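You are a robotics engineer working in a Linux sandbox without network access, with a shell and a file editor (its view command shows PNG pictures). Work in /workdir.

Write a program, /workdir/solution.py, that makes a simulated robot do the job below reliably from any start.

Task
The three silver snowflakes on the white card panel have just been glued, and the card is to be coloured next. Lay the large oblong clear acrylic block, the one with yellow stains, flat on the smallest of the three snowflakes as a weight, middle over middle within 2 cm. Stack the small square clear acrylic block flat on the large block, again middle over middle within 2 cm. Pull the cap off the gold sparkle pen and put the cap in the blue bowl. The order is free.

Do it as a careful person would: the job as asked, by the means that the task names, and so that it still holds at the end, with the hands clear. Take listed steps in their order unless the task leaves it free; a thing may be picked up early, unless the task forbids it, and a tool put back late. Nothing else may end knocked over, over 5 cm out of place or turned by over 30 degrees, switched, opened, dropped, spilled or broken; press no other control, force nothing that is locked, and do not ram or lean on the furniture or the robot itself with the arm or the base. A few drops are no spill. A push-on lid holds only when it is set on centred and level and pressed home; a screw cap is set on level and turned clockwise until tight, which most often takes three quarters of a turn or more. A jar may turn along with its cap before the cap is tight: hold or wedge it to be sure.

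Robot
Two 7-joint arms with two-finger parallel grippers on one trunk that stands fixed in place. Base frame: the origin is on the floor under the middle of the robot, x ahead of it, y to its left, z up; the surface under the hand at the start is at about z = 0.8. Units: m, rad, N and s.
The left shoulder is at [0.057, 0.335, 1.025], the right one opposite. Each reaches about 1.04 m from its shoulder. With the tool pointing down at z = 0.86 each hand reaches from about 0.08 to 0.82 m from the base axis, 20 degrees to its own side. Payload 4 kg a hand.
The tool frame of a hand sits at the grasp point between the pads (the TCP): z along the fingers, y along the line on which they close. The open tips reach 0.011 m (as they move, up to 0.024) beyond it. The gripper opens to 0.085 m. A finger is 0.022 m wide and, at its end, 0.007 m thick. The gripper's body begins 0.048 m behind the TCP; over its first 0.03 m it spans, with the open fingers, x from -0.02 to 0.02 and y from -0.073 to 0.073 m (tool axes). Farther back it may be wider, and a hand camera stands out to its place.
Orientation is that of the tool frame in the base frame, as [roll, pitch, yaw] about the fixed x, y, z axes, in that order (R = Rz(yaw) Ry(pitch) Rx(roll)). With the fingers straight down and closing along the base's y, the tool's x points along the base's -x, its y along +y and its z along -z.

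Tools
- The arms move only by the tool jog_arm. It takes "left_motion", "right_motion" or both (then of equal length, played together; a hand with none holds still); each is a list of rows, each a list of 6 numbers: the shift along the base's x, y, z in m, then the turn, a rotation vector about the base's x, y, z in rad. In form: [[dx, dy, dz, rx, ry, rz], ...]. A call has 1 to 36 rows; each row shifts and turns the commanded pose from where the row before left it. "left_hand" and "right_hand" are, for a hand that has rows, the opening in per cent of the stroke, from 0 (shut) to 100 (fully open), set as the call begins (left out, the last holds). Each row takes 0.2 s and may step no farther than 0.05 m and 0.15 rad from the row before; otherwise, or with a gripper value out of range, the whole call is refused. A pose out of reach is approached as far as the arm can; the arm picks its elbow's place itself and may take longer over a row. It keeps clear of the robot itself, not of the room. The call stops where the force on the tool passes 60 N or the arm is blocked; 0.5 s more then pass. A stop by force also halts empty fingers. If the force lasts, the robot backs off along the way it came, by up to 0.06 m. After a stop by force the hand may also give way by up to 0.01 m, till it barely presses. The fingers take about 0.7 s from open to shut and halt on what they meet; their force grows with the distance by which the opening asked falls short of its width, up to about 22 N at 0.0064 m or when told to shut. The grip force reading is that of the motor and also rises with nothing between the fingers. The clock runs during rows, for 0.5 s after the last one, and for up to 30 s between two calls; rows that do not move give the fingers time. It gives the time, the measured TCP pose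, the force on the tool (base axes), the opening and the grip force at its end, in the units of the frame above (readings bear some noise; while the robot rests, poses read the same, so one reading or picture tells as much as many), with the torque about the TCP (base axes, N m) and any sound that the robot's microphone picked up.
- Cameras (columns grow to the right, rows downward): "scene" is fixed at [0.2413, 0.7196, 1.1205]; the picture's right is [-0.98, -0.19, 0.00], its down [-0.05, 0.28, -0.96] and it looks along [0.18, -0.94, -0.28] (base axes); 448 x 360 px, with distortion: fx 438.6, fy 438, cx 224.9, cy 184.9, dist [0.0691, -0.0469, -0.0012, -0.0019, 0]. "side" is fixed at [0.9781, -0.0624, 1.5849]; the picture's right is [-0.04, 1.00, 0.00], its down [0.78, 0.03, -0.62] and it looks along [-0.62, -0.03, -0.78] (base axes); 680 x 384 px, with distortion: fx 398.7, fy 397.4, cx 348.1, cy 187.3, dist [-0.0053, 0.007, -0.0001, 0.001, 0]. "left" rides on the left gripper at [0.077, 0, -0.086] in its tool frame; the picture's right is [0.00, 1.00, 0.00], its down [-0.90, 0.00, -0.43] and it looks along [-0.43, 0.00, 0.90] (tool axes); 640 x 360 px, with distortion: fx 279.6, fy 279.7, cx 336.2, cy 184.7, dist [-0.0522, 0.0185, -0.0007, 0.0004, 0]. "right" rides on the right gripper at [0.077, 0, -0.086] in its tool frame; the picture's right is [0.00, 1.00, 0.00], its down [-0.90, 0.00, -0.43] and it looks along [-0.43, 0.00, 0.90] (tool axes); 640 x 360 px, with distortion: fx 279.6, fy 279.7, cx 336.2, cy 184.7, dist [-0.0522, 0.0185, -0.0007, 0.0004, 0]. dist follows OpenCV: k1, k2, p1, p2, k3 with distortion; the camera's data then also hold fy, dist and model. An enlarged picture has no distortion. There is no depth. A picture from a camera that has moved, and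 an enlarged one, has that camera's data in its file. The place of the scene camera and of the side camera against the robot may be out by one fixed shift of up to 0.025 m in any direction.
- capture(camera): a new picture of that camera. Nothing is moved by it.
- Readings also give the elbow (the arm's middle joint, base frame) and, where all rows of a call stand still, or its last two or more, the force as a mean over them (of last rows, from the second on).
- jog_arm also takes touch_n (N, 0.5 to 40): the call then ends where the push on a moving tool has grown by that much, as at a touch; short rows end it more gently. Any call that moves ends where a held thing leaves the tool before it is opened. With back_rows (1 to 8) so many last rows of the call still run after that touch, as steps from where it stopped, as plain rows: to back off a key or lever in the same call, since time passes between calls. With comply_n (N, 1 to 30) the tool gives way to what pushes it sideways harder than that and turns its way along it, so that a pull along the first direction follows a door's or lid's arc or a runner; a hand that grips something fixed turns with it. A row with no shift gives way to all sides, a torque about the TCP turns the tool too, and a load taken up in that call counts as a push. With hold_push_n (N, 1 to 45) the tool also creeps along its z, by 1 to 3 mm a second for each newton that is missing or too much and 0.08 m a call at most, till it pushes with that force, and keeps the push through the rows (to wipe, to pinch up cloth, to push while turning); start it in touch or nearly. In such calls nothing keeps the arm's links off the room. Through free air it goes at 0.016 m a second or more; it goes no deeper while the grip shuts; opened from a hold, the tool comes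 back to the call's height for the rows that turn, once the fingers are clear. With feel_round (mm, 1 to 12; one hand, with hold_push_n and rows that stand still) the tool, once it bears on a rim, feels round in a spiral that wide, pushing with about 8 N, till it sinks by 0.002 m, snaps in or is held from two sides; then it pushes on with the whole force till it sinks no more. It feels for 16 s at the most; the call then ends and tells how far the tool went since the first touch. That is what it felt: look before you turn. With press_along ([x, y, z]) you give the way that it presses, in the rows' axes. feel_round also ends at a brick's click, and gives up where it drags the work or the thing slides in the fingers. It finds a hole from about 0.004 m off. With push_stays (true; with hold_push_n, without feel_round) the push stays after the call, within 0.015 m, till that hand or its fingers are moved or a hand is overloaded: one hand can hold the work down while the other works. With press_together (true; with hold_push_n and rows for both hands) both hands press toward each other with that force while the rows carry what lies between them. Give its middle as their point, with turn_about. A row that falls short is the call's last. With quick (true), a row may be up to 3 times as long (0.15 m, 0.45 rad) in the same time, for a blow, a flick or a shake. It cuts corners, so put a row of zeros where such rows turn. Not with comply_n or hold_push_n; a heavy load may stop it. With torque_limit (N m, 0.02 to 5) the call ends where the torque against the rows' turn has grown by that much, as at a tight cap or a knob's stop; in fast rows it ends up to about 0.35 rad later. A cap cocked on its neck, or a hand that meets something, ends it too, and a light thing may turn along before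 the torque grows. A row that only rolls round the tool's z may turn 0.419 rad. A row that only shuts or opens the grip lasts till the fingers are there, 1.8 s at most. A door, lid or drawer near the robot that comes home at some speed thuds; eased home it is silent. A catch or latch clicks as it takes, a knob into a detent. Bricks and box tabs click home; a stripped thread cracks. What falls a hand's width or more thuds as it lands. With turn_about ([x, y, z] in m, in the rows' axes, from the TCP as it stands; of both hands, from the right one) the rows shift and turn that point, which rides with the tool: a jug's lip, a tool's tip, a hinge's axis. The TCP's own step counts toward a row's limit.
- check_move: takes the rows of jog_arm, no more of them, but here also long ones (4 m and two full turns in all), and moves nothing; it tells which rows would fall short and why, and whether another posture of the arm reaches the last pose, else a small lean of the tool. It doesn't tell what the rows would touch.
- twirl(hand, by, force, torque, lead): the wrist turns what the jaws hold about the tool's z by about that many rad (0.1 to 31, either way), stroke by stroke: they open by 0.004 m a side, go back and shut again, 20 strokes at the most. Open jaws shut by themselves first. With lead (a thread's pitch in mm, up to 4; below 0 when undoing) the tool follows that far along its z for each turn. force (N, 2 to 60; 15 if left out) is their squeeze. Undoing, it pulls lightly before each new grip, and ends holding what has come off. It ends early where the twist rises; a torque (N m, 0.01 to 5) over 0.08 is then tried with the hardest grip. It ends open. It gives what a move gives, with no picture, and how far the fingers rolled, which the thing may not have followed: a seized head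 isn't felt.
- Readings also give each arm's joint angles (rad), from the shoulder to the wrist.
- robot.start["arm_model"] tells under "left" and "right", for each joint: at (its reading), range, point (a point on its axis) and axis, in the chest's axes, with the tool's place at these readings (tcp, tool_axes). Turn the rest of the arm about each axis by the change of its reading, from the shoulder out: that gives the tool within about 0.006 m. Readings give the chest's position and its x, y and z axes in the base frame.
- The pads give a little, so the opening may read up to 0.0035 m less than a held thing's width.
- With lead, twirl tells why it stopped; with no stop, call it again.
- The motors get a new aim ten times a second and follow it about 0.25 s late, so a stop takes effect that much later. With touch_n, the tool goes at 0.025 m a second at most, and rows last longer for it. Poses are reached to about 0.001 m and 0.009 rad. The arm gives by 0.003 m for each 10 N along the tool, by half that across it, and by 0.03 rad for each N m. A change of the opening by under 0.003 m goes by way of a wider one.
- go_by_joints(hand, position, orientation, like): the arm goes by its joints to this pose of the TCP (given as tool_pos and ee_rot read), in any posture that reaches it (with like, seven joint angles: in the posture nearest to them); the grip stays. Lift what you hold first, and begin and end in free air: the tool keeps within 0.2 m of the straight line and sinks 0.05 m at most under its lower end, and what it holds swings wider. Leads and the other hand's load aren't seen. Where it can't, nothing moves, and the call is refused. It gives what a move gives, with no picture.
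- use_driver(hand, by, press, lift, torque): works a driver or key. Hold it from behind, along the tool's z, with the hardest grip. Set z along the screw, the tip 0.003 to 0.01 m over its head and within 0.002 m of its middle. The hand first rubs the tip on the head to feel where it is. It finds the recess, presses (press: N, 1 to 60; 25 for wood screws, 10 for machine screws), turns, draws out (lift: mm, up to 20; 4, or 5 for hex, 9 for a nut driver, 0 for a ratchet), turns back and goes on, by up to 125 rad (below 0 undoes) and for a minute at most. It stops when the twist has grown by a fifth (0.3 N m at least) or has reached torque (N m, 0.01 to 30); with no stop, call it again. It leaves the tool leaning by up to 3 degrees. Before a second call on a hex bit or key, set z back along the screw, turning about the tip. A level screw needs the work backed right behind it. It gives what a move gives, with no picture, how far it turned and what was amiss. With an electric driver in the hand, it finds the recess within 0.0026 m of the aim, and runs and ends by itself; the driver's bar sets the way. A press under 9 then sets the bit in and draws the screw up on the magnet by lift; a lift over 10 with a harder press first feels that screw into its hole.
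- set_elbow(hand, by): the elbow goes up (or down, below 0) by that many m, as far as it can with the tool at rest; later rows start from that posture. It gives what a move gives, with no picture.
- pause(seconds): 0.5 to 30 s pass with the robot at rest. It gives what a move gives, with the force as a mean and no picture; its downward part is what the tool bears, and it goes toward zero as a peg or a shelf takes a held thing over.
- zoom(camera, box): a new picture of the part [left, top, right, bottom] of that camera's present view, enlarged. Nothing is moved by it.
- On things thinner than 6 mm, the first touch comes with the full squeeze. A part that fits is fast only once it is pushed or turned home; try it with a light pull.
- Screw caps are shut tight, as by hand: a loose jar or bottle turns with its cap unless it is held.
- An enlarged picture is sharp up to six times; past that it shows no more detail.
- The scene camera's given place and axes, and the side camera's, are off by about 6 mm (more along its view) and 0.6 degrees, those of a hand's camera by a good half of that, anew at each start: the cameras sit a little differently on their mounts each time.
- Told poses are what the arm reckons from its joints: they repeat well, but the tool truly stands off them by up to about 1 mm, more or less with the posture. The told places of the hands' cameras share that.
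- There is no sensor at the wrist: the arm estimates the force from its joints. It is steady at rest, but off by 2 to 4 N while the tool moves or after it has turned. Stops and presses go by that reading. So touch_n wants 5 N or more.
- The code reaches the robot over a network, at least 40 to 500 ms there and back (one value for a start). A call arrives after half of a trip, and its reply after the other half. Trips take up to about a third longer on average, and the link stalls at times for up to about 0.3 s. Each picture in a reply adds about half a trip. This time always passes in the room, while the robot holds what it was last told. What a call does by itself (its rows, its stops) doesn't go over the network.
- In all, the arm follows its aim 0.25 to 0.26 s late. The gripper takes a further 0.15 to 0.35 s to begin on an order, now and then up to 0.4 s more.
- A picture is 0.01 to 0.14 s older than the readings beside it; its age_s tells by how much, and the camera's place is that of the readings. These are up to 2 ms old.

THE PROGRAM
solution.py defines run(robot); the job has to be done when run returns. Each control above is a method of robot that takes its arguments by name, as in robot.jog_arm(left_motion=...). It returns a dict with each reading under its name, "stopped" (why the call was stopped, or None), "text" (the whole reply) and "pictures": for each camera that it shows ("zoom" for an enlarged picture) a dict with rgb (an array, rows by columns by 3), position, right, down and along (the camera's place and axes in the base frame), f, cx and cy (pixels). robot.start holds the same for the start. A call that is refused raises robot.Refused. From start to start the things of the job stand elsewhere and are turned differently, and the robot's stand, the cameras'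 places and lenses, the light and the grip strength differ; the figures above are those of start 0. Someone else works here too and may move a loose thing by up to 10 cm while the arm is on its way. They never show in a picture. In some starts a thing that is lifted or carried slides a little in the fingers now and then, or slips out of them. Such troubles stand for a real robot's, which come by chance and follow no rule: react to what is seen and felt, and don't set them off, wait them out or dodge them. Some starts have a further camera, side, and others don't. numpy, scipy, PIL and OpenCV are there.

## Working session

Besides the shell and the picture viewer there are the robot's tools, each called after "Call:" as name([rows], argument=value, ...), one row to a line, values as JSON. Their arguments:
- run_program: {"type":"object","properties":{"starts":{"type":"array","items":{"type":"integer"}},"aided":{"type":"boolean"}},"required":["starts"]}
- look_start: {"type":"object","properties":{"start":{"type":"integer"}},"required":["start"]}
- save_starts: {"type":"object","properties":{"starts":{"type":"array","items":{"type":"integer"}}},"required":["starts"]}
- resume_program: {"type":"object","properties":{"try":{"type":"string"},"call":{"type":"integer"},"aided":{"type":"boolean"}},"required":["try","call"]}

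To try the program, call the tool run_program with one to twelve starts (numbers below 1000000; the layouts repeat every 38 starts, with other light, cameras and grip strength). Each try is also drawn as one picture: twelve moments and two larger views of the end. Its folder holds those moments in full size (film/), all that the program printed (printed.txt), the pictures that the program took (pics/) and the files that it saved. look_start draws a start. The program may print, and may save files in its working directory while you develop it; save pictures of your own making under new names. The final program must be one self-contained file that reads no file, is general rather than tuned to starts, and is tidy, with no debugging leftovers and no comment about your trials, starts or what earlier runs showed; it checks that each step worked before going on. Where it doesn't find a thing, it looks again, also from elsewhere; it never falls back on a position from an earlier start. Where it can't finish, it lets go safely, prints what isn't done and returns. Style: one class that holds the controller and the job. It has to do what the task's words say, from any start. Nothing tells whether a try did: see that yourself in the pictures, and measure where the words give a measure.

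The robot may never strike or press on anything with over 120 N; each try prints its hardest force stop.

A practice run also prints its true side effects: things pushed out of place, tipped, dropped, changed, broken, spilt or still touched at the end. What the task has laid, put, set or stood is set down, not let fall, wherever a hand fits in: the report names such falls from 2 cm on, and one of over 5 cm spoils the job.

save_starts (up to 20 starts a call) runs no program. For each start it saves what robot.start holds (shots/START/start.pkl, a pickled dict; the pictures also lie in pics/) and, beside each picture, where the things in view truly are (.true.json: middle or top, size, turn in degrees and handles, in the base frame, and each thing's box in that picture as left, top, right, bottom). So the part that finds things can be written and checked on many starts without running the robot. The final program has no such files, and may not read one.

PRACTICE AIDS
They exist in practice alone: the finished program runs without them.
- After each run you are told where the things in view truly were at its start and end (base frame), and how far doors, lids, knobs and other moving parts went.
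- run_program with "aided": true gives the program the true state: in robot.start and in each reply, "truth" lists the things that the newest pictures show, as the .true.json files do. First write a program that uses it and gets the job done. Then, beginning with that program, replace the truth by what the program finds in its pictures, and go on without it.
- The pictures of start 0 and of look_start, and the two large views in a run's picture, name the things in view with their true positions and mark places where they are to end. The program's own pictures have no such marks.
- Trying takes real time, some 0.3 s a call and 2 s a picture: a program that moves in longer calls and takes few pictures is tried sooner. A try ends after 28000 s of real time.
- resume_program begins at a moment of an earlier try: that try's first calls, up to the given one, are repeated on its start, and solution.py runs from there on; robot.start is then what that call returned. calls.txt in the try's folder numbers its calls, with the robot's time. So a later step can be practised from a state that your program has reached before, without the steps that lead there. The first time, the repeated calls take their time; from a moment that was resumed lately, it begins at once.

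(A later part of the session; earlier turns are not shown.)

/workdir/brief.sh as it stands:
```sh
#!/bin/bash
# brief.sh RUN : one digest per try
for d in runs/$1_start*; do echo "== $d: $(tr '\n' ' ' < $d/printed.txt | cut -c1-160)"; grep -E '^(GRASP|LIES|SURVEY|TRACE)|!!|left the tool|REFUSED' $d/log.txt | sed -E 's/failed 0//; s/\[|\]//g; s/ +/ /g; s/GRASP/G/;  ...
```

Call:
run_program(starts=[28,29,30,31,32,33,34,35,36,37], aided=true)

```text
start 28: the program ran to its end; ended at 344 s after 150 calls; force stops 0; side effects: none; picture: runs/017_start28/film.png
truly, at the start (base frame, m): large acrylic block middle [0.408, 0.206, 0.806], turned -90.0 degrees; small silver snowflake middle [0.669, -0.017, 0.804], turned -67.0 degrees; small acrylic block middle [0.284, 0.115, 0.805], turned 35.0 degrees; gold sparkle pen middle [0.406, -0.116, 0.806], turned -90.0 degrees; blue sorting bowl middle [0.312, -0.479, 0.821], turned 122.0 degrees; glue nozzle middle [0.445, 0.3, 0.812], turned -90.0 degrees; fine-tip glue bottle middle [0.406, 0.3, 0.812], turned -90.0 degrees; white background card middle [0.57, 0.35, 0.8], turned -94.0 degrees; ink blending tool middle [0.675, 0.335, 0.832], turned -90.0 degrees; gold pen cap middle [0.406, -0.06, 0.806], turned -90.0 degrees; cream note card middle [0.655, 0.225, 0.8], turned -87.0 degrees; noel stamp middle [0.735, 0.32, 0.813], turned -100.0 degrees; medium silver snowflake middle [0.627, -0.048, 0.804], turned -88.0 degrees; art brush middle [0.515, 0.57, 0.805], turned -88.0 degrees; blue ink pad lid middle [0.755, 0.225, 0.812], turned -95.0 degrees; blue ink pad middle [0.755, 0.225, 0.807], turned -95.0 degrees
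truly, at the end (base frame, m): large acrylic block middle [0.671, -0.014, 0.81], turned -123.0 degrees; small silver snowflake middle [0.669, -0.017, 0.804], turned -67.0 degrees; small acrylic block middle [0.668, -0.013, 0.821], turned 6.0 degrees; gold sparkle pen middle [0.405, -0.116, 0.806], turned -91.0 degrees; blue sorting bowl middle [0.312, -0.479, 0.821], turned 122.0 degrees; gold pen cap middle [0.313, -0.478, 0.813], turned -177.0 degrees; fine-tip glue bottle middle [0.406, 0.3, 0.812], turned -90.0 degrees; teal pen cap middle [0.529, -0.47, 0.806], turned 92.0 degrees; glue nozzle middle [0.445, 0.3, 0.812], turned -90.0 degrees; teal sparkle pen middle [0.527, -0.415, 0.806], turned 92.0 degrees; art brush middle [0.515, 0.57, 0.805], turned -88.0 degrees; silver sparkle pen middle [0.564, -0.418, 0.806], turned 95.0 degrees; silver pen cap middle [0.569, -0.474, 0.806], turned 95.0 degrees; medium snowflake die middle [0.545, -0.575, 0.8], turned -90.0 degrees; white background card middle [0.57, 0.35, 0.8], turned -94.0 degrees; wax picker middle [0.635, -0.397, 0.804], turned -3.0 degrees
Done.
calls 150 views 40 surveys 1 t 344.0

start 29: the program ran to its end; ended at 291 s after 117 calls; force stops 0; side effects: none; picture: runs/017_start29/film.png
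truly, at the start (base frame, m): large acrylic block middle [0.359, 0.046, 0.806], turned -90.0 degrees; small silver snowflake middle [0.669, -0.017, 0.804], turned -67.0 degrees; small acrylic block middle [0.276, 0.166, 0.805], turned -129.0 degrees; gold sparkle pen middle [0.406, -0.116, 0.806], turned -90.0 degrees; blue sorting bowl middle [0.308, -0.316, 0.821], turned 43.0 degrees; glue nozzle middle [0.445, 0.3, 0.812], turned -90.0 degrees; fine-tip glue bottle middle [0.406, 0.3, 0.812], turned -90.0 degrees; cream note card middle [0.655, 0.225, 0.8], turned -87.0 degrees; white background card middle [0.57, 0.35, 0.8], turned -94.0 degrees; ink blending tool middle [0.675, 0.335, 0.832], turned -90.0 degrees; teal sparkle pen middle [0.527, -0.415, 0.806], turned 92.0 degrees; silver sparkle pen middle [0.564, -0.418, 0.806], turned 95.0 degrees; gold pen cap middle [0.406, -0.06, 0.806], turned -90.0 degrees; blue ink pad lid middle [0.755, 0.225, 0.812], turned -95.0 degrees; blue ink pad middle [0.755, 0.225, 0.807], turned -95.0 degrees; wax picker middle [0.635, -0.397, 0.804], turned -3.0 degrees
truly, at the end (base frame, m): large acrylic block middle [0.672, -0.019, 0.81], turned -90.0 degrees; small silver snowflake middle [0.669, -0.017, 0.804], turned -67.0 degrees; small acrylic block middle [0.671, -0.021, 0.821], turned -171.0 degrees; gold sparkle pen middle [0.408, -0.115, 0.806], turned -90.0 degrees; blue sorting bowl middle [0.308, -0.316, 0.821], turned 43.0 degrees; gold pen cap middle [0.308, -0.316, 0.813], turned -27.0 degrees; fine-tip glue bottle middle [0.406, 0.3, 0.812], turned -90.0 degrees; teal pen cap middle [0.529, -0.47, 0.806], turned 92.0 degrees; glue nozzle middle [0.445, 0.3, 0.812], turned -90.0 degrees; teal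 sparkle pen middle [0.527, -0.415, 0.806], turned 92.0 degrees; art brush middle [0.515, 0.57, 0.805], turned -88.0 degrees; silver sparkle pen middle [0.564, -0.418, 0.806], turned 95.0 degrees; silver pen cap middle [0.569, -0.474, 0.806], turned 95.0 degrees; medium snowflake die middle [0.545, -0.575, 0.8], turned -90.0 degrees; white background card middle [0.57, 0.35, 0.8], turned -94.0 degrees; wax picker middle [0.635, -0.397, 0.804], turned -3.0 degrees
truly, parts that move: die press crank turns from 0 (shut) to 1440 (open) degrees: 0 at the start, 0 to 0 on the way, 0 at the end
Done.
calls 117 views 32 surveys 1 t 291.4

start 30: the program ran to its end; ended at 343 s after 157 calls; force stops 0; side effects: none; picture: runs/017_start30/film.png
truly, at the start (base frame, m): large acrylic block middle [0.328, -0.163, 0.806], turned -90.0 degrees; small silver snowflake middle [0.719, -0.017, 0.804], turned -67.0 degrees; small acrylic block middle [0.436, 0.06, 0.805], turned -7.0 degrees; gold sparkle pen middle [0.456, -0.116, 0.806], turned -90.0 degrees; blue sorting bowl middle [0.37, -0.59, 0.821], turned -168.0 degrees; teal sparkle pen middle [0.577, -0.415, 0.806], turned 92.0 degrees; gold pen cap middle [0.456, -0.06, 0.806], turned -90.0 degrees; silver sparkle pen middle [0.614, -0.418, 0.806], turned 95.0 degrees; fine-tip glue bottle middle [0.456, 0.3, 0.812], turned -90.0 degrees; glue nozzle middle [0.495, 0.3, 0.812], turned -90.0 degrees; teal pen cap middle [0.579, -0.47, 0.806], turned 92.0 degrees; wax picker middle [0.685, -0.397, 0.804], turned -3.0 degrees; silver pen cap middle [0.619, -0.474, 0.806], turned 95.0 degrees; medium silver snowflake middle [0.677, -0.048, 0.804], turned -88.0 degrees; large silver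 snowflake middle [0.734, -0.084, 0.804], turned -33.0 degrees; white card panel middle [0.718, -0.055, 0.804], turned -129.0 degrees
truly, at the end (base frame, m): large acrylic block middle [0.721, -0.016, 0.81], turned -51.0 degrees; small silver snowflake middle [0.726, -0.017, 0.804], turned -62.0 degrees; small acrylic block middle [0.724, -0.015, 0.821], turned -7.0 degrees; gold sparkle pen middle [0.456, -0.116, 0.806], turned -90.0 degrees; blue sorting bowl middle [0.37, -0.59, 0.821], turned -168.0 degrees; gold pen cap middle [0.371, -0.59, 0.813], turned -143.0 degrees; fine-tip glue bottle middle [0.456, 0.3, 0.812], turned -90.0 degrees; glue nozzle middle [0.495, 0.3, 0.812], turned -90.0 degrees; teal pen cap middle [0.579, -0.47, 0.806], turned 92.0 degrees; teal sparkle pen middle [0.577, -0.415, 0.806], turned 92.0 degrees; art brush middle [0.565, 0.57, 0.805], turned -88.0 degrees; silver sparkle pen middle [0.614, -0.418, 0.806], turned 95.0 degrees; silver pen cap middle [0.619, -0.474, 0.806], turned 95.0 degrees; medium snowflake die middle [0.595, -0.575, 0.8], turned -90.0 degrees; white background card middle [0.62, 0.35, 0.8], turned -94.0 degrees; red stopper pin middle [0.648, -0.295, 0.802], turned -165.0 degrees
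truly, parts that move: die press crank turns from 0 (shut) to 1440 (open) degrees: 0 at the start, 0 to 0 on the way, 0 at the end
Done.
calls 157 views 41 surveys 1 t 342.9

start 31: the program ran to its end; ended at 286 s after 130 calls; force stops 0; side effects: none; picture: runs/017_start31/film.png
truly, at the start (base frame, m): large acrylic block middle [0.428, 0.058, 0.806], turned -90.0 degrees; small silver snowflake middle [0.769, -0.017, 0.804], turned -67.0 degrees; small acrylic block middle [0.421, -0.074, 0.805], turned -104.0 degrees; gold sparkle pen middle [0.506, -0.116, 0.806], turned -90.0 degrees; blue sorting bowl middle [0.432, -0.319, 0.821], turned 79.0 degrees; gold pen cap middle [0.506, -0.06, 0.806], turned -90.0 degrees; fine-tip glue bottle middle [0.506, 0.3, 0.812], turned -90.0 degrees; teal sparkle pen middle [0.627, -0.415, 0.806], turned 92.0 degrees; glue nozzle middle [0.545, 0.3, 0.812], turned -90.0 degrees; silver sparkle pen middle [0.664, -0.418, 0.806], turned 95.0 degrees; teal pen cap middle [0.629, -0.47, 0.806], turned 92.0 degrees; medium silver snowflake middle [0.727, -0.048, 0.804], turned -88.0 degrees; wax picker middle [0.735, -0.397, 0.804], turned -3.0 degrees; silver pen cap middle [0.669, -0.474, 0.806], turned 95.0 degrees; white card panel middle [0.768, -0.055, 0.804], turned -129.0 degrees; large silver snowflake middle [0.784, -0.084, 0.804], turned -33.0 degrees
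truly, at the end (base frame, m): large acrylic block middle [0.769, -0.014, 0.81], turned -43.0 degrees; small silver snowflake middle [0.769, -0.017, 0.804], turned -67.0 degrees; small acrylic block middle [0.768, -0.013, 0.821], turned -104.0 degrees; gold sparkle pen middle [0.506, -0.116, 0.806], turned -90.0 degrees; blue sorting bowl middle [0.432, -0.319, 0.821], turned 79.0 degrees; gold pen cap middle [0.433, -0.318, 0.813], turned -21.0 degrees; fine-tip glue bottle middle [0.506, 0.3, 0.812], turned -90.0 degrees; glue nozzle middle [0.545, 0.3, 0.812], turned -90.0 degrees; teal pen cap middle [0.629, -0.47, 0.806], turned 92.0 degrees; teal sparkle pen middle [0.627, -0.415, 0.806], turned 92.0 degrees; art brush middle [0.615, 0.57, 0.805], turned -88.0 degrees; silver sparkle pen middle [0.664, -0.418, 0.806], turned 95.0 degrees; silver pen cap middle [0.669, -0.474, 0.806], turned 95.0 degrees; medium snowflake die middle [0.645, -0.575, 0.8], turned -90.0 degrees; white background card middle [0.67, 0.35, 0.8], turned -94.0 degrees; gold glitter card middle [0.645, -0.68, 0.8], turned -86.0 degrees
Done.
calls 130 views 35 surveys 1 t 286.3

start 32: the program ran to its end; ended at 418 s after 161 calls; force stops 0; side effects: none; picture: runs/017_start32/film.png
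truly, at the start (base frame, m): large acrylic block middle [0.344, 0.04, 0.806], turned -90.0 degrees; small silver snowflake middle [0.719, -0.017, 0.804], turned -67.0 degrees; small acrylic block middle [0.352, 0.186, 0.805], turned -9.0 degrees; gold sparkle pen middle [0.456, -0.116, 0.806], turned -90.0 degrees; blue sorting bowl middle [0.453, -0.583, 0.821], turned 127.0 degrees; glue nozzle middle [0.495, 0.3, 0.812], turned -90.0 degrees; fine-tip glue bottle middle [0.456, 0.3, 0.812], turned -90.0 degrees; gold pen cap middle [0.456, -0.06, 0.806], turned -90.0 degrees; white background card middle [0.62, 0.35, 0.8], turned -94.0 degrees; cream note card middle [0.705, 0.225, 0.8], turned -87.0 degrees; ink blending tool middle [0.725, 0.335, 0.832], turned -90.0 degrees; medium silver snowflake middle [0.677, -0.048, 0.804], turned -88.0 degrees; white card panel middle [0.718, -0.055, 0.804], turned -129.0 degrees; grid paper pad middle [0.724, -0.061, 0.802], turned -90.0 degrees; large silver snowflake middle [0.734, -0.084, 0.804], turned -33.0 degrees; noel stamp middle [0.785, 0.32, 0.813], turned -100.0 degrees
truly, at the end (base frame, m): large acrylic block middle [0.723, -0.015, 0.81], turned -75.0 degrees; small silver snowflake middle [0.719, -0.017, 0.804], turned -67.0 degrees; small acrylic block middle [0.722, -0.016, 0.821], turned -11.0 degrees; gold sparkle pen middle [0.458, -0.115, 0.806], turned -156.0 degrees; blue sorting bowl middle [0.453, -0.583, 0.821], turned 127.0 degrees; gold pen cap middle [0.457, -0.584, 0.813], turned 78.0 degrees; fine-tip glue bottle middle [0.456, 0.3, 0.812], turned -90.0 degrees; glue nozzle middle [0.495, 0.3, 0.812], turned -90.0 degrees; teal pen cap middle [0.579, -0.47, 0.806], turned 92.0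 degrees; teal sparkle pen middle [0.577, -0.415, 0.806], turned 92.0 degrees; art brush middle [0.565, 0.57, 0.805], turned -88.0 degrees; silver sparkle pen middle [0.614, -0.418, 0.806], turned 95.0 degrees; silver pen cap middle [0.619, -0.474, 0.806], turned 95.0 degrees; medium snowflake die middle [0.595, -0.575, 0.8], turned -90.0 degrees; white background card middle [0.62, 0.35, 0.8], turned -94.0 degrees; red stopper pin middle [0.648, -0.295, 0.802], turned -165.0 degrees
truly, parts that move: die press crank turns from 0 (shut) to 1440 (open) degrees: 0 at the start, 0 to 0 on the way, 0 at the end
Done.
calls 161 views 41 surveys 1 t 418.3

start 33: the program ran to its end; ended at 287 s after 137 calls; force stops 0; side effects: none; picture: runs/017_start33/film.png
truly, at the start (base frame, m): large acrylic block middle [0.381, -0.179, 0.806], turned -90.0 degrees; small silver snowflake middle [0.769, -0.017, 0.804], turned -67.0 degrees; small acrylic block middle [0.596, 0.189, 0.805], turned -116.0 degrees; gold sparkle pen middle [0.506, -0.116, 0.806], turned -90.0 degrees; blue sorting bowl middle [0.43, -0.35, 0.821], turned -86.0 degrees; fine-tip glue bottle middle [0.506, 0.3, 0.812], turned -90.0 degrees; glue nozzle middle [0.545, 0.3, 0.812], turned -90.0 degrees; gold pen cap middle [0.506, -0.06, 0.806], turned -90.0 degrees; white background card middle [0.67, 0.35, 0.8], turned -94.0 degrees; cream note card middle [0.755, 0.225, 0.8], turned -87.0 degrees; ink blending tool middle [0.775, 0.335, 0.832], turned -90.0 degrees; teal sparkle pen middle [0.627, -0.415, 0.806], turned 92.0 degrees; medium silver snowflake middle [0.727, -0.048, 0.804], turned -88.0 degrees; noel stamp middle [0.835, 0.32, 0.813], turned -100.0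 degrees; silver sparkle pen middle [0.664, -0.418, 0.806], turned 95.0 degrees; blue ink pad lid middle [0.855, 0.225, 0.812], turned -95.0 degrees
truly, at the end (base frame, m): large acrylic block middle [0.768, -0.019, 0.81], turned -29.0 degrees; small silver snowflake middle [0.769, -0.017, 0.804], turned -67.0 degrees; small acrylic block middle [0.77, -0.018, 0.821], turned -147.0 degrees; gold sparkle pen middle [0.506, -0.115, 0.806], turned -90.0 degrees; blue sorting bowl middle [0.43, -0.35, 0.821], turned -86.0 degrees; gold pen cap middle [0.429, -0.349, 0.813], turned -80.0 degrees; fine-tip glue bottle middle [0.506, 0.3, 0.812], turned -90.0 degrees; glue nozzle middle [0.545, 0.3, 0.812], turned -90.0 degrees; teal pen cap middle [0.629, -0.47, 0.806], turned 92.0 degrees; teal sparkle pen middle [0.627, -0.415, 0.806], turned 92.0 degrees; art brush middle [0.615, 0.57, 0.805], turned -88.0 degrees; silver sparkle pen middle [0.664, -0.418, 0.806], turned 95.0 degrees; silver pen cap middle [0.669, -0.474, 0.806], turned 95.0 degrees; medium snowflake die middle [0.645, -0.575, 0.8], turned -90.0 degrees; white background card middle [0.67, 0.35, 0.8], turned -94.0 degrees; red stopper pin middle [0.698, -0.295, 0.802], turned -165.0 degrees
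Done.
calls 137 views 36 surveys 1 t 287.2

start 34: the program ran to its end; ended at 297 s after 117 calls; force stops 0; side effects: none; picture: runs/017_start34/film.png
truly, at the start (base frame, m): large acrylic block middle [0.465, 0.102, 0.806], turned -90.0 degrees; small silver snowflake middle [0.719, -0.017, 0.804], turned -67.0 degrees; small acrylic block middle [0.517, 0.238, 0.805], turned -112.0 degrees; gold sparkle pen middle [0.456, -0.116, 0.806], turned -90.0 degrees; blue sorting bowl middle [0.455, -0.282, 0.821], turned -97.0 degrees; gold pen cap middle [0.456, -0.06, 0.806], turned -90.0 degrees; medium silver snowflake middle [0.677, -0.048, 0.804], turned -88.0 degrees; fine-tip glue bottle middle [0.456, 0.3, 0.812], turned -90.0 degrees; glue nozzle middle [0.495, 0.3, 0.812], turned -90.0 degrees; white card panel middle [0.718, -0.055, 0.804], turned -129.0 degrees; large silver snowflake middle [0.734, -0.084, 0.804], turned -33.0 degrees; grid paper pad middle [0.724, -0.061, 0.802], turned -90.0 degrees; teal sparkle pen middle [0.577, -0.415, 0.806], turned 92.0 degrees; silver sparkle pen middle [0.614, -0.418, 0.806], turned 95.0 degrees; wax picker middle [0.685, -0.397, 0.804], turned -3.0 degrees; teal pen cap middle [0.579, -0.47, 0.806], turned 92.0 degrees
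truly, at the end (base frame, m): large acrylic block middle [0.721, -0.017, 0.81], turned -118.0 degrees; small silver snowflake middle [0.719, -0.017, 0.804], turned -67.0 degrees; small acrylic block middle [0.72, -0.017, 0.821], turned -128.0 degrees; gold sparkle pen middle [0.457, -0.116, 0.806], turned -90.0 degrees; blue sorting bowl middle [0.455, -0.282, 0.821], turned -97.0 degrees; fine-tip glue bottle middle [0.456, 0.3, 0.812], turned -90.0 degrees; gold pen cap middle [0.454, -0.281, 0.813], turned -93.0 degrees; glue nozzle middle [0.495, 0.3, 0.812], turned -90.0 degrees; teal pen cap middle [0.579, -0.47, 0.806], turned 92.0 degrees; teal sparkle pen middle [0.577, -0.415, 0.806], turned 92.0 degrees; silver sparkle pen middle [0.614, -0.418, 0.806], turned 95.0 degrees; silver pen cap middle [0.619, -0.474, 0.806], turned 95.0 degrees; medium snowflake die middle [0.595, -0.575, 0.8], turned -90.0 degrees; white background card middle [0.62, 0.35, 0.8], turned -94.0 degrees; red stopper pin middle [0.648, -0.295, 0.802], turned -165.0 degrees; wax picker middle [0.685, -0.397, 0.804], turned -3.0 degrees
Done.
calls 117 views 32 surveys 1 t 296.6

start 35: the program ran to its end; ended at 301 s after 132 calls; force stops 0; side effects: none; picture: runs/017_start35/film.png
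truly, at the start (base frame, m): large acrylic block middle [0.385, -0.114, 0.806], turned -90.0 degrees; small silver snowflake middle [0.719, -0.017, 0.804], turned -67.0 degrees; small acrylic block middle [0.482, 0.014, 0.805], turned 147.0 degrees; gold sparkle pen middle [0.456, -0.116, 0.806], turned -90.0 degrees; blue sorting bowl middle [0.391, -0.364, 0.821], turned -19.0 degrees; teal sparkle pen middle [0.577, -0.415, 0.806], turned 92.0 degrees; fine-tip glue bottle middle [0.456, 0.3, 0.812], turned -90.0 degrees; silver sparkle pen middle [0.614, -0.418, 0.806], turned 95.0 degrees; glue nozzle middle [0.495, 0.3, 0.812], turned -90.0 degrees; gold pen cap middle [0.456, -0.06, 0.806], turned -90.0 degrees; teal pen cap middle [0.579, -0.47, 0.806], turned 92.0 degrees; wax picker middle [0.685, -0.397, 0.804], turned -3.0 degrees; silver pen cap middle [0.619, -0.474, 0.806], turned 95.0 degrees; medium silver snowflake middle [0.677, -0.048, 0.804], turned -88.0 degrees; white background card middle [0.62, 0.35, 0.8], turned -94.0 degrees; cream note card middle [0.705, 0.225, 0.8], turned -87.0 degrees
truly, at the end (base frame, m): large acrylic block middle [0.72, -0.015, 0.81], turned -60.0 degrees; small silver snowflake middle [0.719, -0.017, 0.804], turned -67.0 degrees; small acrylic block middle [0.72, -0.014, 0.821], turned -155.0 degrees; gold sparkle pen middle [0.457, -0.116, 0.806], turned -90.0 degrees; blue sorting bowl middle [0.391, -0.364, 0.821], turned -19.0 degrees; gold pen cap middle [0.391, -0.363, 0.813], turned -48.0 degrees; glue nozzle middle [0.495, 0.3, 0.812], turned -90.0 degrees; teal pen cap middle [0.579, -0.47, 0.806], turned 92.0 degrees; teal sparkle pen middle [0.577, -0.415, 0.806], turned 92.0 degrees; art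 brush middle [0.565, 0.57, 0.805], turned -88.0 degrees; silver sparkle pen middle [0.614, -0.418, 0.806], turned 95.0 degrees; silver pen cap middle [0.619, -0.474, 0.806], turned 95.0 degrees; medium snowflake die middle [0.595, -0.575, 0.8], turned -90.0 degrees; white background card middle [0.62, 0.35, 0.8], turned -94.0 degrees; red stopper pin middle [0.648, -0.295, 0.802], turned -165.0 degrees; wax picker middle [0.685, -0.397, 0.804], turned -3.0 degrees
truly, parts that move: die press crank turns from 0 (shut) to 1440 (open) degrees: 0 at the start, 0 to 0 on the way, 0 at the end
Done.
calls 132 views 35 surveys 1 t 300.6

start 36: the program ran to its end; ended at 402 s after 186 calls; force stops 0; side effects: none; picture: runs/017_start36/film.png
truly, at the start (base frame, m): large acrylic block middle [0.398, 0.238, 0.806], turned -90.0 degrees; small silver snowflake middle [0.669, 0.033, 0.804], turned -67.0 degrees; small acrylic block middle [0.495, 0.235, 0.805], turned -96.0 degrees; gold sparkle pen middle [0.406, -0.066, 0.806], turned -90.0 degrees; blue sorting bowl middle [0.318, -0.329, 0.821], turned -81.0 degrees; white background card middle [0.57, 0.4, 0.8], turned -94.0 degrees; ink blending tool middle [0.675, 0.385, 0.832], turned -90.0 degrees; glue nozzle middle [0.445, 0.35, 0.812], turned -90.0 degrees; fine-tip glue bottle middle [0.406, 0.35, 0.812], turned -90.0 degrees; cream note card middle [0.655, 0.275, 0.8], turned -87.0 degrees; noel stamp middle [0.735, 0.37, 0.813], turned -100.0 degrees; gold pen cap middle [0.406, -0.01, 0.806], turned -90.0 degrees; blue ink pad lid middle [0.755, 0.275, 0.812], turned -95.0 degrees; art brush middle [0.515, 0.62, 0.805], turned -88.0 degrees; blue ink pad middle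 [0.755, 0.275, 0.807], turned -95.0 degrees; star punch button middle [0.785, 0.515, 0.838], slid to -0.0 (shut 0.0, open 0.008)
truly, at the end (base frame, m): large acrylic block middle [0.67, 0.033, 0.81], turned -112.0 degrees; small silver snowflake middle [0.669, 0.033, 0.804], turned -67.0 degrees; small acrylic block middle [0.668, 0.032, 0.821], turned -102.0 degrees; gold sparkle pen middle [0.406, -0.066, 0.806], turned -90.0 degrees; blue sorting bowl middle [0.318, -0.329, 0.821], turned -81.0 degrees; fine-tip glue bottle middle [0.406, 0.35, 0.812], turned -90.0 degrees; glue nozzle middle [0.445, 0.35, 0.812], turned -90.0 degrees; gold pen cap middle [0.319, -0.328, 0.813], turned -86.0 degrees; teal pen cap middle [0.529, -0.42, 0.806], turned 92.0 degrees; teal sparkle pen middle [0.527, -0.365, 0.806], turned 92.0 degrees; medium snowflake die middle [0.545, -0.525, 0.8], turned -90.0 degrees; silver pen cap middle [0.569, -0.424, 0.806], turned 95.0 degrees; white background card middle [0.57, 0.4, 0.8], turned -94.0 degrees; silver sparkle pen middle [0.564, -0.368, 0.806], turned 95.0 degrees; art brush middle [0.515, 0.62, 0.805], turned -88.0 degrees; gold glitter card middle [0.545, -0.63, 0.8], turned -86.0 degrees
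truly, parts that move: star punch button slides from 0 (shut) to 8 (open) mm: -0 at the start, -0 to -0 on the way, -0 at the end; die press crank turns from 0 (shut) to 1440 (open) degrees: 0 at the start, 0 to 0 on the way, 0 at the end
Done.
calls 186 views 48 surveys 1 t 401.7

start 37: the program ran to its end; ended at 258 s after 119 calls; force stops 0; side effects: none; picture: runs/017_start37/film.png
truly, at the start (base frame, m): large acrylic block middle [0.324, -0.161, 0.806], turned -90.0 degrees; small silver snowflake middle [0.719, -0.017, 0.804], turned -67.0 degrees; small acrylic block middle [0.454, 0.218, 0.805], turned 136.0 degrees; gold sparkle pen middle [0.456, -0.116, 0.806], turned -90.0 degrees; blue sorting bowl middle [0.432, -0.349, 0.821], turned 91.0 degrees; fine-tip glue bottle middle [0.455, 0.3, 0.812], turned -90.0 degrees; teal sparkle pen middle [0.577, -0.414, 0.806], turned 92.0 degrees; glue nozzle middle [0.495, 0.3, 0.812], turned -90.0 degrees; silver sparkle pen middle [0.614, -0.418, 0.806], turned 95.0 degrees; teal pen cap middle [0.579, -0.47, 0.806], turned 92.0 degrees; wax picker middle [0.685, -0.397, 0.804], turned -3.0 degrees; silver pen cap middle [0.619, -0.474, 0.806], turned 95.0 degrees; gold pen cap middle [0.456, -0.06, 0.806], turned -90.0 degrees; white background card middle [0.62, 0.35, 0.8], turned -94.0 degrees; cream note card middle [0.705, 0.225, 0.8], turned -87.0 degrees; medium snowflake die middle [0.595, -0.575, 0.8], turned -90.0 degrees
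truly, at the end (base frame, m): large acrylic block middle [0.72, -0.016, 0.81], turned -60.0 degrees; small silver snowflake middle [0.719, -0.017, 0.804], turned -67.0 degrees; small acrylic block middle [0.719, -0.015, 0.821], turned 137.0 degrees; gold sparkle pen middle [0.456, -0.115, 0.806], turned -90.0 degrees; blue sorting bowl middle [0.432, -0.349, 0.821], turned 91.0 degrees; gold pen cap middle [0.432, -0.346, 0.813], turned -9.0 degrees; fine-tip glue bottle middle [0.455, 0.3, 0.812], turned -90.0 degrees; glue nozzle middle [0.495, 0.3, 0.812], turned -90.0 degrees; teal pen cap middle [0.579, -0.47, 0.806], turned 92.0 degrees; teal sparkle pen middle [0.577, -0.414, 0.806], turned 92.0 degrees; art brush middle [0.565, 0.57, 0.805], turned -88.0 degrees; silver sparkle pen middle [0.614, -0.418, 0.806], turned 95.0 degrees; silver pen cap middle [0.619, -0.474, 0.806], turned 95.0 degrees; medium snowflake die middle [0.595, -0.575, 0.8], turned -90.0 degrees; white background card middle [0.62, 0.35, 0.8], turned -94.0 degrees; red stopper pin middle [0.648, -0.295, 0.802], turned -165.0 degrees
truly, parts that move: die press crank turns from 0 (shut) to 1440 (open) degrees: 0 at the start, 0 to 0 on the way, 0 at the end
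Done.
calls 119 views 32 surveys 1 t 258.3
```

```bash
cd /workdir && ./brief.sh 017; grep -n "small silver\|white card" runs/017_start30/log.txt | head -20; grep -n "truth gold sparkle" runs/017_start32/log.txt
```

```text
== runs/017_start28: Done. calls 150 views 40 surveys 1 t 344.0 
SURVEY|L large flake False|G large right 90. 60. |G large left 270. 270. failed 1|G large left 270. 270. failed 1|SLIP@38|L large flake False|G large right 89. 59. |G large right 87. 57. |L large flake True|L small large False|G small right 36. 6. |T0.85|L small large True|L cap bowl False|G cap right 269. 239. |L cap bowl True|L large flake True|T0.86|L small large True|
== runs/017_start29: Done. calls 117 views 32 surveys 1 t 291.4 
SURVEY|L large flake False|G large right 90. 90. |L large flake True|L small large False|G small right 53. 8. |T0.87|L small large True|L cap bowl False|G cap left 270. 270. |L cap bowl True|L large flake True|T0.90|L small large True|
== runs/017_start30: Done. calls 157 views 41 surveys 1 t 342.9 
SURVEY|L large flake False|G large left 270. 300. |SLIP@25|L large flake False|G large left -79. -64. |G large left 273. 303. |SLIP@45|L large flake False|G large left 309. 309. |L large flake True|L small large False|G small right 352. 352. |T0.92|L small large True|L cap bowl False|G cap right 90. 60. |L cap bowl True|L large flake True|T0.90|L small large True|
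== runs/017_start31: Done. calls 130 views 35 surveys 1 t 286.3 
SURVEY|L large flake False|G large right 90. 45. |G large left 270. 315. failed 1|G large left 272. 316. failed 1|L large flake True|L small large False|G small left 345. 345. |T0.85|L small large True|L cap bowl False|G cap left 271. 271. |L cap bowl True|L large flake True|T0.85|L small large True|
== runs/017_start32: Done. calls 161 views 41 surveys 1 t 418.3 
SURVEY|L large flake False|G large right 90. 75. |G large left 270. 285. failed 1|G large left 270. 285. failed 1|G large left 270. 285. failed 1|L large flake True|L small large False|G small right 350. 350. |T0.84|L small large True|L cap bowl False|G cap right 90. 45. |SLIP@120|L cap bowl False|G cap right 72. 57. |G cap right 210. 210. |L cap bowl True|L large flake True|T0.78|L small large True|
== runs/017_start33: Done. calls 137 views 36 surveys 1 t 287.2 
SURVEY|L large flake False|G large left 268. 328. |SLIP@25|L large flake False|G large left -66. -36. |G large left 286. 332. |L large flake True|L small large False|G small right 63. 33. |T0.96|L small large True|L cap bowl False|G cap left 270. 285. |L cap bowl True|L large flake True|T0.97|L small large True|
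== runs/017_start34: Done. calls 117 views 32 surveys 1 t 296.6 
SURVEY|L large flake False|G large right 92. 61. |L large flake True|L small large False|G small right 68. 53. |T0.86|L small large True|L cap bowl False|G cap left 270. 270. |L cap bowl True|L large flake True|T0.82|L small large True|
== runs/017_start35: Done. calls 132 views 35 surveys 1 t 300.6 
SURVEY|L large flake False|G large left 270. 300. |L large flake True|L small large False|G small right 327. 342. |G small left 236. 296. failed 1|G small left 236. 296. failed 1|T0.95|L small large True|L cap bowl False|G cap left 270. 285. |L cap bowl True|L large flake True|T0.94|L small large True|
== runs/017_start36: Done. calls 186 views 48 surveys 1 t 401.7 
SURVEY|L large flake False|G large right 90. 60. |G large right 90. 60. failed 1|G large right 86. 86. failed 1|SLIP@39|L large flake False|G large right 86. 71. |G large right 86. 70. |SLIP@57|L large flake False|G large right 77. 77. |G large right 84. 69. |L large flake True|L small large False|G small right 84. 69. |SLIP@98|L small large False|G small right 73. 73. |G small right 348. 348. |T0.80|L small large True|L cap bowl False|G cap left 270. 270. |L cap bowl True|L large flake True|T0.78|L small large True|
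== runs/017_start37: Done. calls 119 views 32 surveys 1 t 258.3 
SURVEY|L large flake False|G large left 270. 300. |L large flake True|L small large False|G small right 46. 46. |T0.90|L small large True|L cap bowl False|G cap left 270. 285. |L cap bowl True|L large flake True|T0.81|L small large True|
66:      truth small silver snowflake [0.719, -0.017, 0.804] -67.0 -> [0.724, -0.018, 0.804] -62.0 0
```

```bash
cd /workdir && sed -n '/GOLD/,/LIES cap bowl True/p' runs/017_start32/log.txt | cut -c1-200 | head -110; sed -n 50,80p runs/017_start30/log.txt | cut -c1-220
```

```text
GOLD 0.67
  87 t221.6 jog right [0.4562, -0.1678, 0.8934] F [-1.2, 0.8, 0.0] w 0.0451 0.0 q [-0.0, 0.5, -0.0, 2.0, -0.8, 0.9, 2.2]  
  88 t224.2 jog right [0.4571, -0.1664, 0.8586] F [0.0, 0.1, 0.0] w 0.0451 0.1 q [-0.1, 0.6, -0.1, 2.0, -0.8, 0.8, 2.2]  
FIND pen v24 r0.03 score 0.81 [ 0.4572 -0.1318] 90 err [1.2 1.2] 0.2s
  90 t226.7 jog right [0.4572, -0.1663, 0.8589] F [-0.1, -0.2, -1.1] w 0.0272 0.1 q [-0.1, 0.6, -0.1, 2.0, -0.8, 0.8, 2.2]  
  91 t229.1 jog right [0.4573, -0.1668, 0.8278] F [0.5, 0.0, 1.0] w 0.0272 0.0 q [-0.1, 0.6, -0.1, 2.0, -0.9, 0.7, 2.3]  
  92 t231.3 jog right [0.4574, -0.1667, 0.8279] F [0.2, -0.1, 0.4] w 0.0115 44.7 q [-0.1, 0.6, -0.1, 2.0, -0.9, 0.7, 2.3]  
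  93 t235.4 go_ left [0.4577, 0.099, 0.9503] F [0.8, 0.1, -1.2] w 0.0848 0.0 q [0.1, 0.4, -0.0, 1.9, -0.7, 0.9, 1.9]  
  94 t237.3 jog left [0.4583, 0.0096, 0.887] F [-1.3, 0.9, -1.9] w 0.0269 0.0 q [0.3, 0.6, -0.1, 1.9, -0.8, 0.7, 1.9]  
  95 t238.5 jog left [0.4586, -0.0512, 0.8587] F [0.7, 0.1, -1.6] w 0.0269 0.1 q [0.4, 0.7, -0.1, 1.8, -0.9, 0.6, 1.8]  
  96 t240.9 jog left [0.4579, -0.0513, 0.8291] F [-2.3, 0.7, 0.8] w 0.0269 0.0 q [0.4, 0.7, -0.2, 1.8, -0.9, 0.5, 1.9]  
      truth gold pen cap [0.456, -0.06, 0.806] -168.0 -> [0.459, -0.06, 0.806] -143.0 90
  97 t242.8 jog left [0.4573, -0.0511, 0.8292] F [-4.8, 1.5, 0.8] w 0.0112 44.8 q [0.4, 0.7, -0.2, 1.8, -0.9, 0.5, 1.9]  
      truth gold pen cap [0.459, -0.06, 0.806] -143.0 -> [0.46, 0.001, 0.806] -103.0 90
  98 t246.8 jog left [0.4581, 0.0098, 0.8292] F [0.2, -1.8, -1.1] w 0.0112 44.8 q [0.2, 0.7, -0.2, 1.9, -0.9, 0.5, 2.0]  {'heard': 'pop'}
  99 t248.8 jog left [0.4582, 0.0098, 0.8292] F [0.1, -1.4, -1.3] w 0.0269 0.1 q [0.2, 0.7, -0.2, 1.9, -0.9, 0.5, 2.0]  
  100 t250.6 jog left [0.4573, 0.0098, 0.8678] F [-1.7, 0.6, -1.7] w 0.0269 0.2 q [0.3, 0.6, -0.1, 1.9, -0.9, 0.6, 1.9]  
  101 t252.7 jog left [0.459, 0.1002, 0.9497] F [-1.3, -0.4, -0.5] w 0.0851 0.1 q [0.1, 0.4, -0.1, 1.9, -0.7, 0.9, 1.9]  
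  102 t256.8 go_ left [0.3797, 0.4506, 1.0599] F [-1.8, -0.3, -0.8] w 0.0851 0.1 q [-0.6, -0.2, 0.0, 2.1, -0.3, 0.8, 0.8]  
  103 t258.7 jog right [0.4574, -0.1664, 0.8278] F [-1.0, -0.9, 0.2] w 0.0272 0.1 q [-0.1, 0.6, -0.1, 2.0, -0.9, 0.7, 2.3]  
  104 t260.7 jog right [0.4567, -0.1666, 0.8905] F [-0.2, -0.7, -1.4] w 0.0272 0.0 q [-0.1, 0.5, -0.1, 2.0, -0.8, 0.8, 2.1]  
  105 t262.8 jog right [0.4573, -0.1669, 0.9504] F [0.9, -1.3, -1.9] w 0.0851 0.0 q [-0.0, 0.4, -0.0, 1.9, -0.7, 1.0, 2.0]  
  106 t263.8 go_ right [0.4567, -0.1704, 0.9498] F [0.8, 0.4, -0.6] w 0.0851 0.0 q [-0.0, 0.4, -0.0, 1.9, -0.7, 1.0, 2.0]  
FIND pen v25 r0.13 score 0.81 [ 0.4578 -0.1303] 89 err [0.1 1.7] 0.4s
GOLD 0.07
FIND bowl v0 r0.34 score 0.28 [0.8117 0.2367] 0 err [358.7 819.7] 0.2s
FIND bowl v1 r0.34 score 0.16 [0.5947 0.1089] 0 err [141.7 691.9] 0.2s
FIND bowl v2 r0.34 score 0.22 [ 0.5393 -0.3743] 0 err [ 86.3 208.7] 0.2s
FIND bowl v3 r0.34 score 0.17 [0.5952 0.0834] 0 err [142.2 666.4] 0.2s
FIND bowl v4 r0.34 score 0.74 [ 0.4561 -0.583 ] 0 err [ 3.1 -0. ] 0.2s
  108 t277.4 go_ right [0.4457, -0.5443, 0.9495] F [-0.6, -0.3, -0.8] w 0.0851 0.1 q [-0.2, 0.3, 0.0, 2.0, 0.7, 0.7, -1.6]  
FIND bowl v26 r0.13 score 0.77 [ 0.4546 -0.5845] 0 err [ 1.6 -1.5] 0.0s
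LIES cap bowl False
  clutter cap 90 0.0
  clutter cap 270 0.0
GRASP cap right [90. 45.] failed 0
  110 t288.4 go_ right [0.4584, -0.0334, 0.9498] F [0.7, 0.4, -0.1] w 0.0851 0.0 q [0.4, 0.4, -0.0, 1.8, -0.6, 0.9, 1.6]  
FIND cap v27 r0.13 score 0.96 [0.4606 0.0028] 90 err [0.6 1.8] 0.5s
  113 t291.7 jog right [0.4601, -0.0009, 0.8939] F [-0.6, 0.3, 0.8] w 0.0451 0.0 q [0.4, 0.5, -0.0, 1.8, -0.7, 0.7, 1.7]  
  114 t294.2 jog right [0.4605, -0.0008, 0.8585] F [0.6, -1.3, 0.9] w 0.0451 0.0 q [0.4, 0.6, -0.1, 1.8, -0.7, 0.6, 1.7]  
FIND cap v28 r0.03 score 0.98 [0.4611 0.0023] 90 err [1.1 1.3] 0.2s
  116 t296.9 jog right [0.4607, -0.0007, 0.859] F [0.4, -0.8, 0.2] w 0.0272 0.0 q [0.4, 0.6, -0.1, 1.8, -0.7, 0.6, 1.7]  
  117 t299.2 jog right [0.4612, -0.001, 0.8294] F [0.3, 0.4, -1.1] w 0.0272 0.1 q [0.3, 0.7, -0.1, 1.9, -0.8, 0.5, 1.8]  
  118 t301.4 jog right [0.4612, -0.001, 0.8294] F [0.3, 0.5, -0.8] w 0.0112 44.9 q [0.3, 0.7, -0.1, 1.9, -0.8, 0.5, 1.8]  
      truth gold pen cap [0.461, 0.001, 0.806] -166.0 -> [0.461, 0.001, 0.853] -129.0 90
  119 t303.0 jog right [0.461, -0.0005, 0.8762] F [0.4, 0.6, -2.6] w 0.0112 44.6 q [0.4, 0.6, -0.0, 1.8, -0.7, 0.7, 1.7]  
      truth gold pen cap [0.461, 0.001, 0.853] -129.0 -> [0.411, -0.182, 0.806] 77.0 90
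  120 t306.6 jog right [0.4368, -0.2605, 0.8763] F [0.8, -0.1, -1.0] w 0.0 32.6 q [-0.2, 0.4, 0.0, 2.2, -0.8, 0.7, 2.1] stopped in row 15 (right hand): the held thing left the tool; the commanded pose
  121 t307.6 jog right [0.437, -0.2587, 0.8762] F [1.0, 0.3, -1.2] w 0.0 32.9 q [-0.2, 0.4, 0.0, 2.2, -0.8, 0.7, 2.1]  
  122 t309.6 jog right [0.4369, -0.2587, 0.8762] F [1.0, 0.7, -1.3] w 0.0269 0.2 q [-0.2, 0.4, 0.0, 2.2, -0.8, 0.7, 2.1]  
  123 t310.8 jog right [0.4374, -0.2596, 0.8901] F [-0.6, 0.7, -2.2] w 0.0269 0.2 q [-0.2, 0.4, 0.1, 2.1, -0.8, 0.7, 2.1]  
  124 t312.9 jog right [0.4371, -0.259, 0.9501] F [0.1, 0.3, -0.4] w 0.0851 0.0 q [-0.1, 0.3, 0.1, 2.1, -0.7, 0.9, 1.9]  
  125 t323.8 go_ right [0.4445, -0.5462, 0.9502] F [0.4, -0.6, -1.5] w 0.0851 0.0 q [-0.2, 0.3, 0.0, 2.0, 0.7, 0.7, -1.5]  
FIND bowl v29 r0.13 score 0.77 [ 0.4546 -0.5845] 0 err [ 1.6 -1.5] 0.0s
LIES cap bowl False
  clutter cap 72 0.0
  clutter cap 252 0.0
GRASP cap right [72. 57.] failed 0
  127 t335.8 go_ right [0.4261, -0.2932, 0.9499] F [-0.5, -0.1, -1.1] w 0.0851 0.1 q [-0.3, 0.2, -0.0, 2.1, -0.6, 0.9, 2.0]  
FIND cap v30 r0.13 score 0.98 [ 0.4126 -0.1812] 30 err [1.6 0.8] 0.7s
  clutter cap 30 0.002
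  clutter cap 210 0.002
GRASP cap right [210. 210.] failed 0
  129 t352.8 go_ right [0.4476, -0.1614, 0.9496] F [1.9, -0.9, -0.9] w 0.0851 0.0 q [0.4, 0.7, 0.0, 1.2, 0.0, 1.7, -3.1]  
FIND cap v31 r0.13 score 0.97 [ 0.4099 -0.1816] 32 err [-1.1  0.4] 0.5s
  132 t355.5 jog right [0.4121, -0.1798, 0.8941] F [0.2, 0.0, -0.5] w 0.0451 0.0 q [0.6, 0.7, 0.2, 1.5, -0.1, 1.4, -2.9]  
  133 t358.1 jog right [0.4134, -0.1802, 0.8595] F [0.3, -1.0, -1.5] w 0.0451 0.0 q [0.6, 0.8, 0.3, 1.5, -0.1, 1.4, -2.9]  
FIND cap v32 r0.03 score 0.98 [ 0.4101 -0.1809] 30 err [-0.9  1.1] 0.3s
  135 t360.7 jog right [0.4136, -0.1801, 0.8598] F [0.8, -1.0, -2.1] w 0.0272 0.1 q [0.6, 0.8, 0.3, 1.5, -0.1, 1.4, -2.9]  
  136 t363.1 jog right [0.4136, -0.1794, 0.8287] F [-0.2, -1.0, -0.2] w 0.0272 0.1 q [0.6, 0.8, 0.3, 1.5, -0.1, 1.3, -2.9]  
  137 t365.2 jog right [0.4135, -0.1795, 0.8285] F [0.0, -1.2, 0.0] w 0.0112 44.5 q [0.6, 0.8, 0.3, 1.5, -0.1, 1.3, -2.9]  
      truth gold pen cap [0.411, -0.182, 0.806] 114.0 -> [0.411, -0.182, 0.854] 109.0 90
  138 t366.8 jog right [0.4135, -0.1799, 0.8765] F [-1.2, -0.4, -1.1] w 0.0112 44.8 q [0.6, 0.7, 0.3, 1.5, -0.1, 1.4, -2.9]  
      truth gold pen cap [0.411, -0.182, 0.854] 109.0 -> [0.512, -0.551, 0.854] 18.0 90
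  139 t371.6 jog right [0.5146, -0.5494, 0.8765] F [-0.3, 2.0, -0.2] w 0.0112 44.7 q [-0.0, 0.9, 0.4, 1.2, 0.1, 1.4, -2.3]  
FIND bowl v33 r0.13 score 0.76 [ 0.4516 -0.583 ] 0 err [-1.4 -0. ] 0.0s
      truth gold pen cap [0.512, -0.551, 0.854] 5.0 -> [0.455, -0.584, 0.854] 78.0 90
  141 t373.7 jog right [0.4585, -0.5824, 0.8766] F [0.1, 1.1, 1.3] w 0.0112 44.6 q [-0.1, 0.8, 0.4, 1.4, 0.1, 1.3, -2.2]  
      truth gold pen cap [0.455, -0.584, 0.854] 78.0 -> [0.454, -0.584, 0.826] 101.0 90
  142 t375.9 jog right [0.4572, -0.5827, 0.8489] F [-0.5, -0.7, -0.7] w 0.0112 45.1 q [-0.1, 0.8, 0.4, 1.4, 0.1, 1.2, -2.2]  
      truth gold pen cap [0.454, -0.584, 0.826] 101.0 -> [0.457, -0.584, 0.814] 92.0 90
  143 t380.6 jog right [0.4597, -0.5826, 0.8374] F [-0.9, 0.9, -0.4] w 0.0112 45.3 q [-0.1, 0.9, 0.4, 1.4, 0.1, 1.2, -2.2]  
  144 t382.6 jog right [0.4598, -0.583, 0.8378] F [0.0, 0.5, -1.7] w 0.0269 0.0 q [-0.1, 0.9, 0.4, 1.4, 0.1, 1.2, -2.2]  
  145 t384.4 jog right [0.4599, -0.5825, 0.8898] F [0.0, 1.2, -1.8] w 0.0269 0.0 q [-0.1, 0.8, 0.4, 1.4, 0.1, 1.3, -2.2]  
  146 t386.2 jog right [0.4599, -0.5831, 0.9492] F [-0.3, 0.1, -1.9] w 0.0851 0.1 q [-0.1, 0.7, 0.5, 1.3, 0.1, 1.4, -2.2]  
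  147 t389.2 go_ right [0.4439, -0.5453, 0.9495] F [-0.8, -0.2, 0.3] w 0.0851 0.1 q [-0.2, 0.3, 0.0, 2.0, 0.7, 0.7, -1.6]  
FIND bowl v34 r0.13 score 0.75 [ 0.4546 -0.583 ] 0 err [ 1.6 -0. ] 0.0s
  149 t391.0 go_ right [0.4463, -0.5455, 0.9497] F [-1.9, 0.0, -0.3] w 0.0851 0.0 q [-0.2, 0.3, 0.0, 2.0, 0.7, 0.7, -1.6]  
FIND cap v35 r0.13 score 0.99 [ 0.4596 -0.5844] 30 err [ 2.6 -0.4] 0.5s
LIES cap bowl True
  clutter large 93 0.187
  clutter large 273 0.179
GRASP large left [273. 303.] failed 0
  34 t97.6 go_ left [0.402, -0.0727, 0.9504] F [0.5, 0.1, -2.8] w 0.0851 0.1 q [0.6, 0.4, -0.0, 1.8, -0.6, 0.7, 1.3]  
FIND large v10 r0.13 score 0.74 [ 0.4025 -0.1144] 93 err [ 1.5 -0.4] 0.5s
  37 t100.4 jog left [0.4019, -0.1111, 0.887] F [-1.1, 0.8, -1.9] w 0.0803 0.1 q [0.7, 0.6, -0.1, 1.8, -0.6, 0.5, 1.3]  
  38 t102.9 jog left [0.4019, -0.1113, 0.8532] F [1.4, -0.3, -0.6] w 0.0803 0.0 q [0.6, 0.6, -0.1, 1.8, -0.7, 0.4, 1.4]  
FIND large v11 r0.03 score 0.75 [ 0.4015 -0.1149] 93 err [ 0.5 -0.9] 0.2s
  40 t105.5 jog left [0.4022, -0.111, 0.823] F [0.7, 0.0, 1.5] w 0.0803 0.0 q [0.6, 0.7, -0.2, 1.8, -0.7, 0.3, 1.4]  
  41 t107.6 jog left [0.4023, -0.111, 0.8233] F [-0.3, 0.5, 2.3] w 0.064 37.0 q [0.6, 0.7, -0.2, 1.8, -0.7, 0.3, 1.4]  
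      truth large acrylic block [0.402, -0.114, 0.806] -87.0 -> [0.401, -0.114, 0.852] -87.0 0
  42 t109.1 jog left [0.4014, -0.1107, 0.8696] F [0.0, -0.9, -1.0] w 0.064 37.0 q [0.7, 0.6, -0.1, 1.8, -0.7, 0.5, 1.4]  
      truth large acrylic block [0.401, -0.114, 0.852] -87.0 -> [0.672, 0.056, 0.85] -57.0 1
  43 t113.2 jog left [0.67, 0.0585, 0.87] F [-0.1, 0.5, -0.8] w 0.064 36.7 q [0.4, 0.8, 0.1, 1.4, -0.7, 0.7, 1.2]  
FIND flake v12 r0.13 score 0.85 [ 0.7211 -0.0175] 0 err [ 2.1 -0.5] 1.1s
      truth large acrylic block [0.672, 0.056, 0.85] -57.0 -> [0.735, -0.009, 0.81] -51.0 0
      truth small silver snowflake [0.719, -0.017, 0.804] -67.0 -> [0.724, -0.018, 0.804] -62.0 0
      truth large silver snowflake [0.734, -0.084, 0.804] -33.0 -> [0.739, -0.084, 0.804] -33.0 0
  45 t116.5 jog left [0.7192, -0.0153, 0.871] F [-1.0, -0.6, 0.4] w 0.0524 0.1 q [0.5, 0.9, 0.2, 1.1, -0.6, 0.8, 1.0] stopped in row 5 (left hand): the held thing left the tool; the commanded pose is now the  
  46 t117.3 jog left [0.7193, -0.0155, 0.8701] F [-0.3, -0.7, 1.2] w 0.0524 0.1 q [0.5, 0.9, 0.2, 1.1, -0.6, 0.8, 1.0]  
  47 t119.2 jog left [0.7192, -0.0155, 0.87] F [-0.8, -0.6, 0.8] w 0.0803 0.0 q [0.5, 0.9, 0.2, 1.1, -0.6, 0.8, 1.0]  
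  48 t120.3 jog left [0.7192, -0.0148, 0.8903] F [-1.1, -0.9, 0.4] w 0.0803 0.1 q [0.5, 0.9, 0.2, 1.1, -0.6, 0.9, 1.0]  
  49 t121.7 jog left [0.7189, -0.0152, 0.9504] F [0.0, -0.1, -0.5] w 0.0851 0.1 q [0.5, 0.9, 0.2, 1.0, -0.6, 1.0, 0.9]  
  50 t125.0 go_ left [0.6867, 0.003, 0.9502] F [-0.3, -0.2, -0.1] w 0.0851 0.0 q [0.5, 0.7, -0.0, 1.3, -0.0, 0.7, 0.1]  
FIND flake v13 r0.13 score 0.80 [ 0.7231 -0.0175] 0 err [-0.9  0.5] 1.0s
  52 t127.2 go_ left [0.6865, 0.0017, 0.9504] F [0.2, 0.1, 1.0] w 0.0851 0.1 q [0.5, 0.7, -0.0, 1.3, -0.0, 0.7, 0.1]  
FIND large v14 r0.13 score 0.78 [ 0.7356 -0.0126] 129 err [ 0.6 -3.6] 0.4s
LIES large flake False
  clutter large 129 0.024
  clutter large 309 0.024
GRASP large left [309. 309.] failed 0
```

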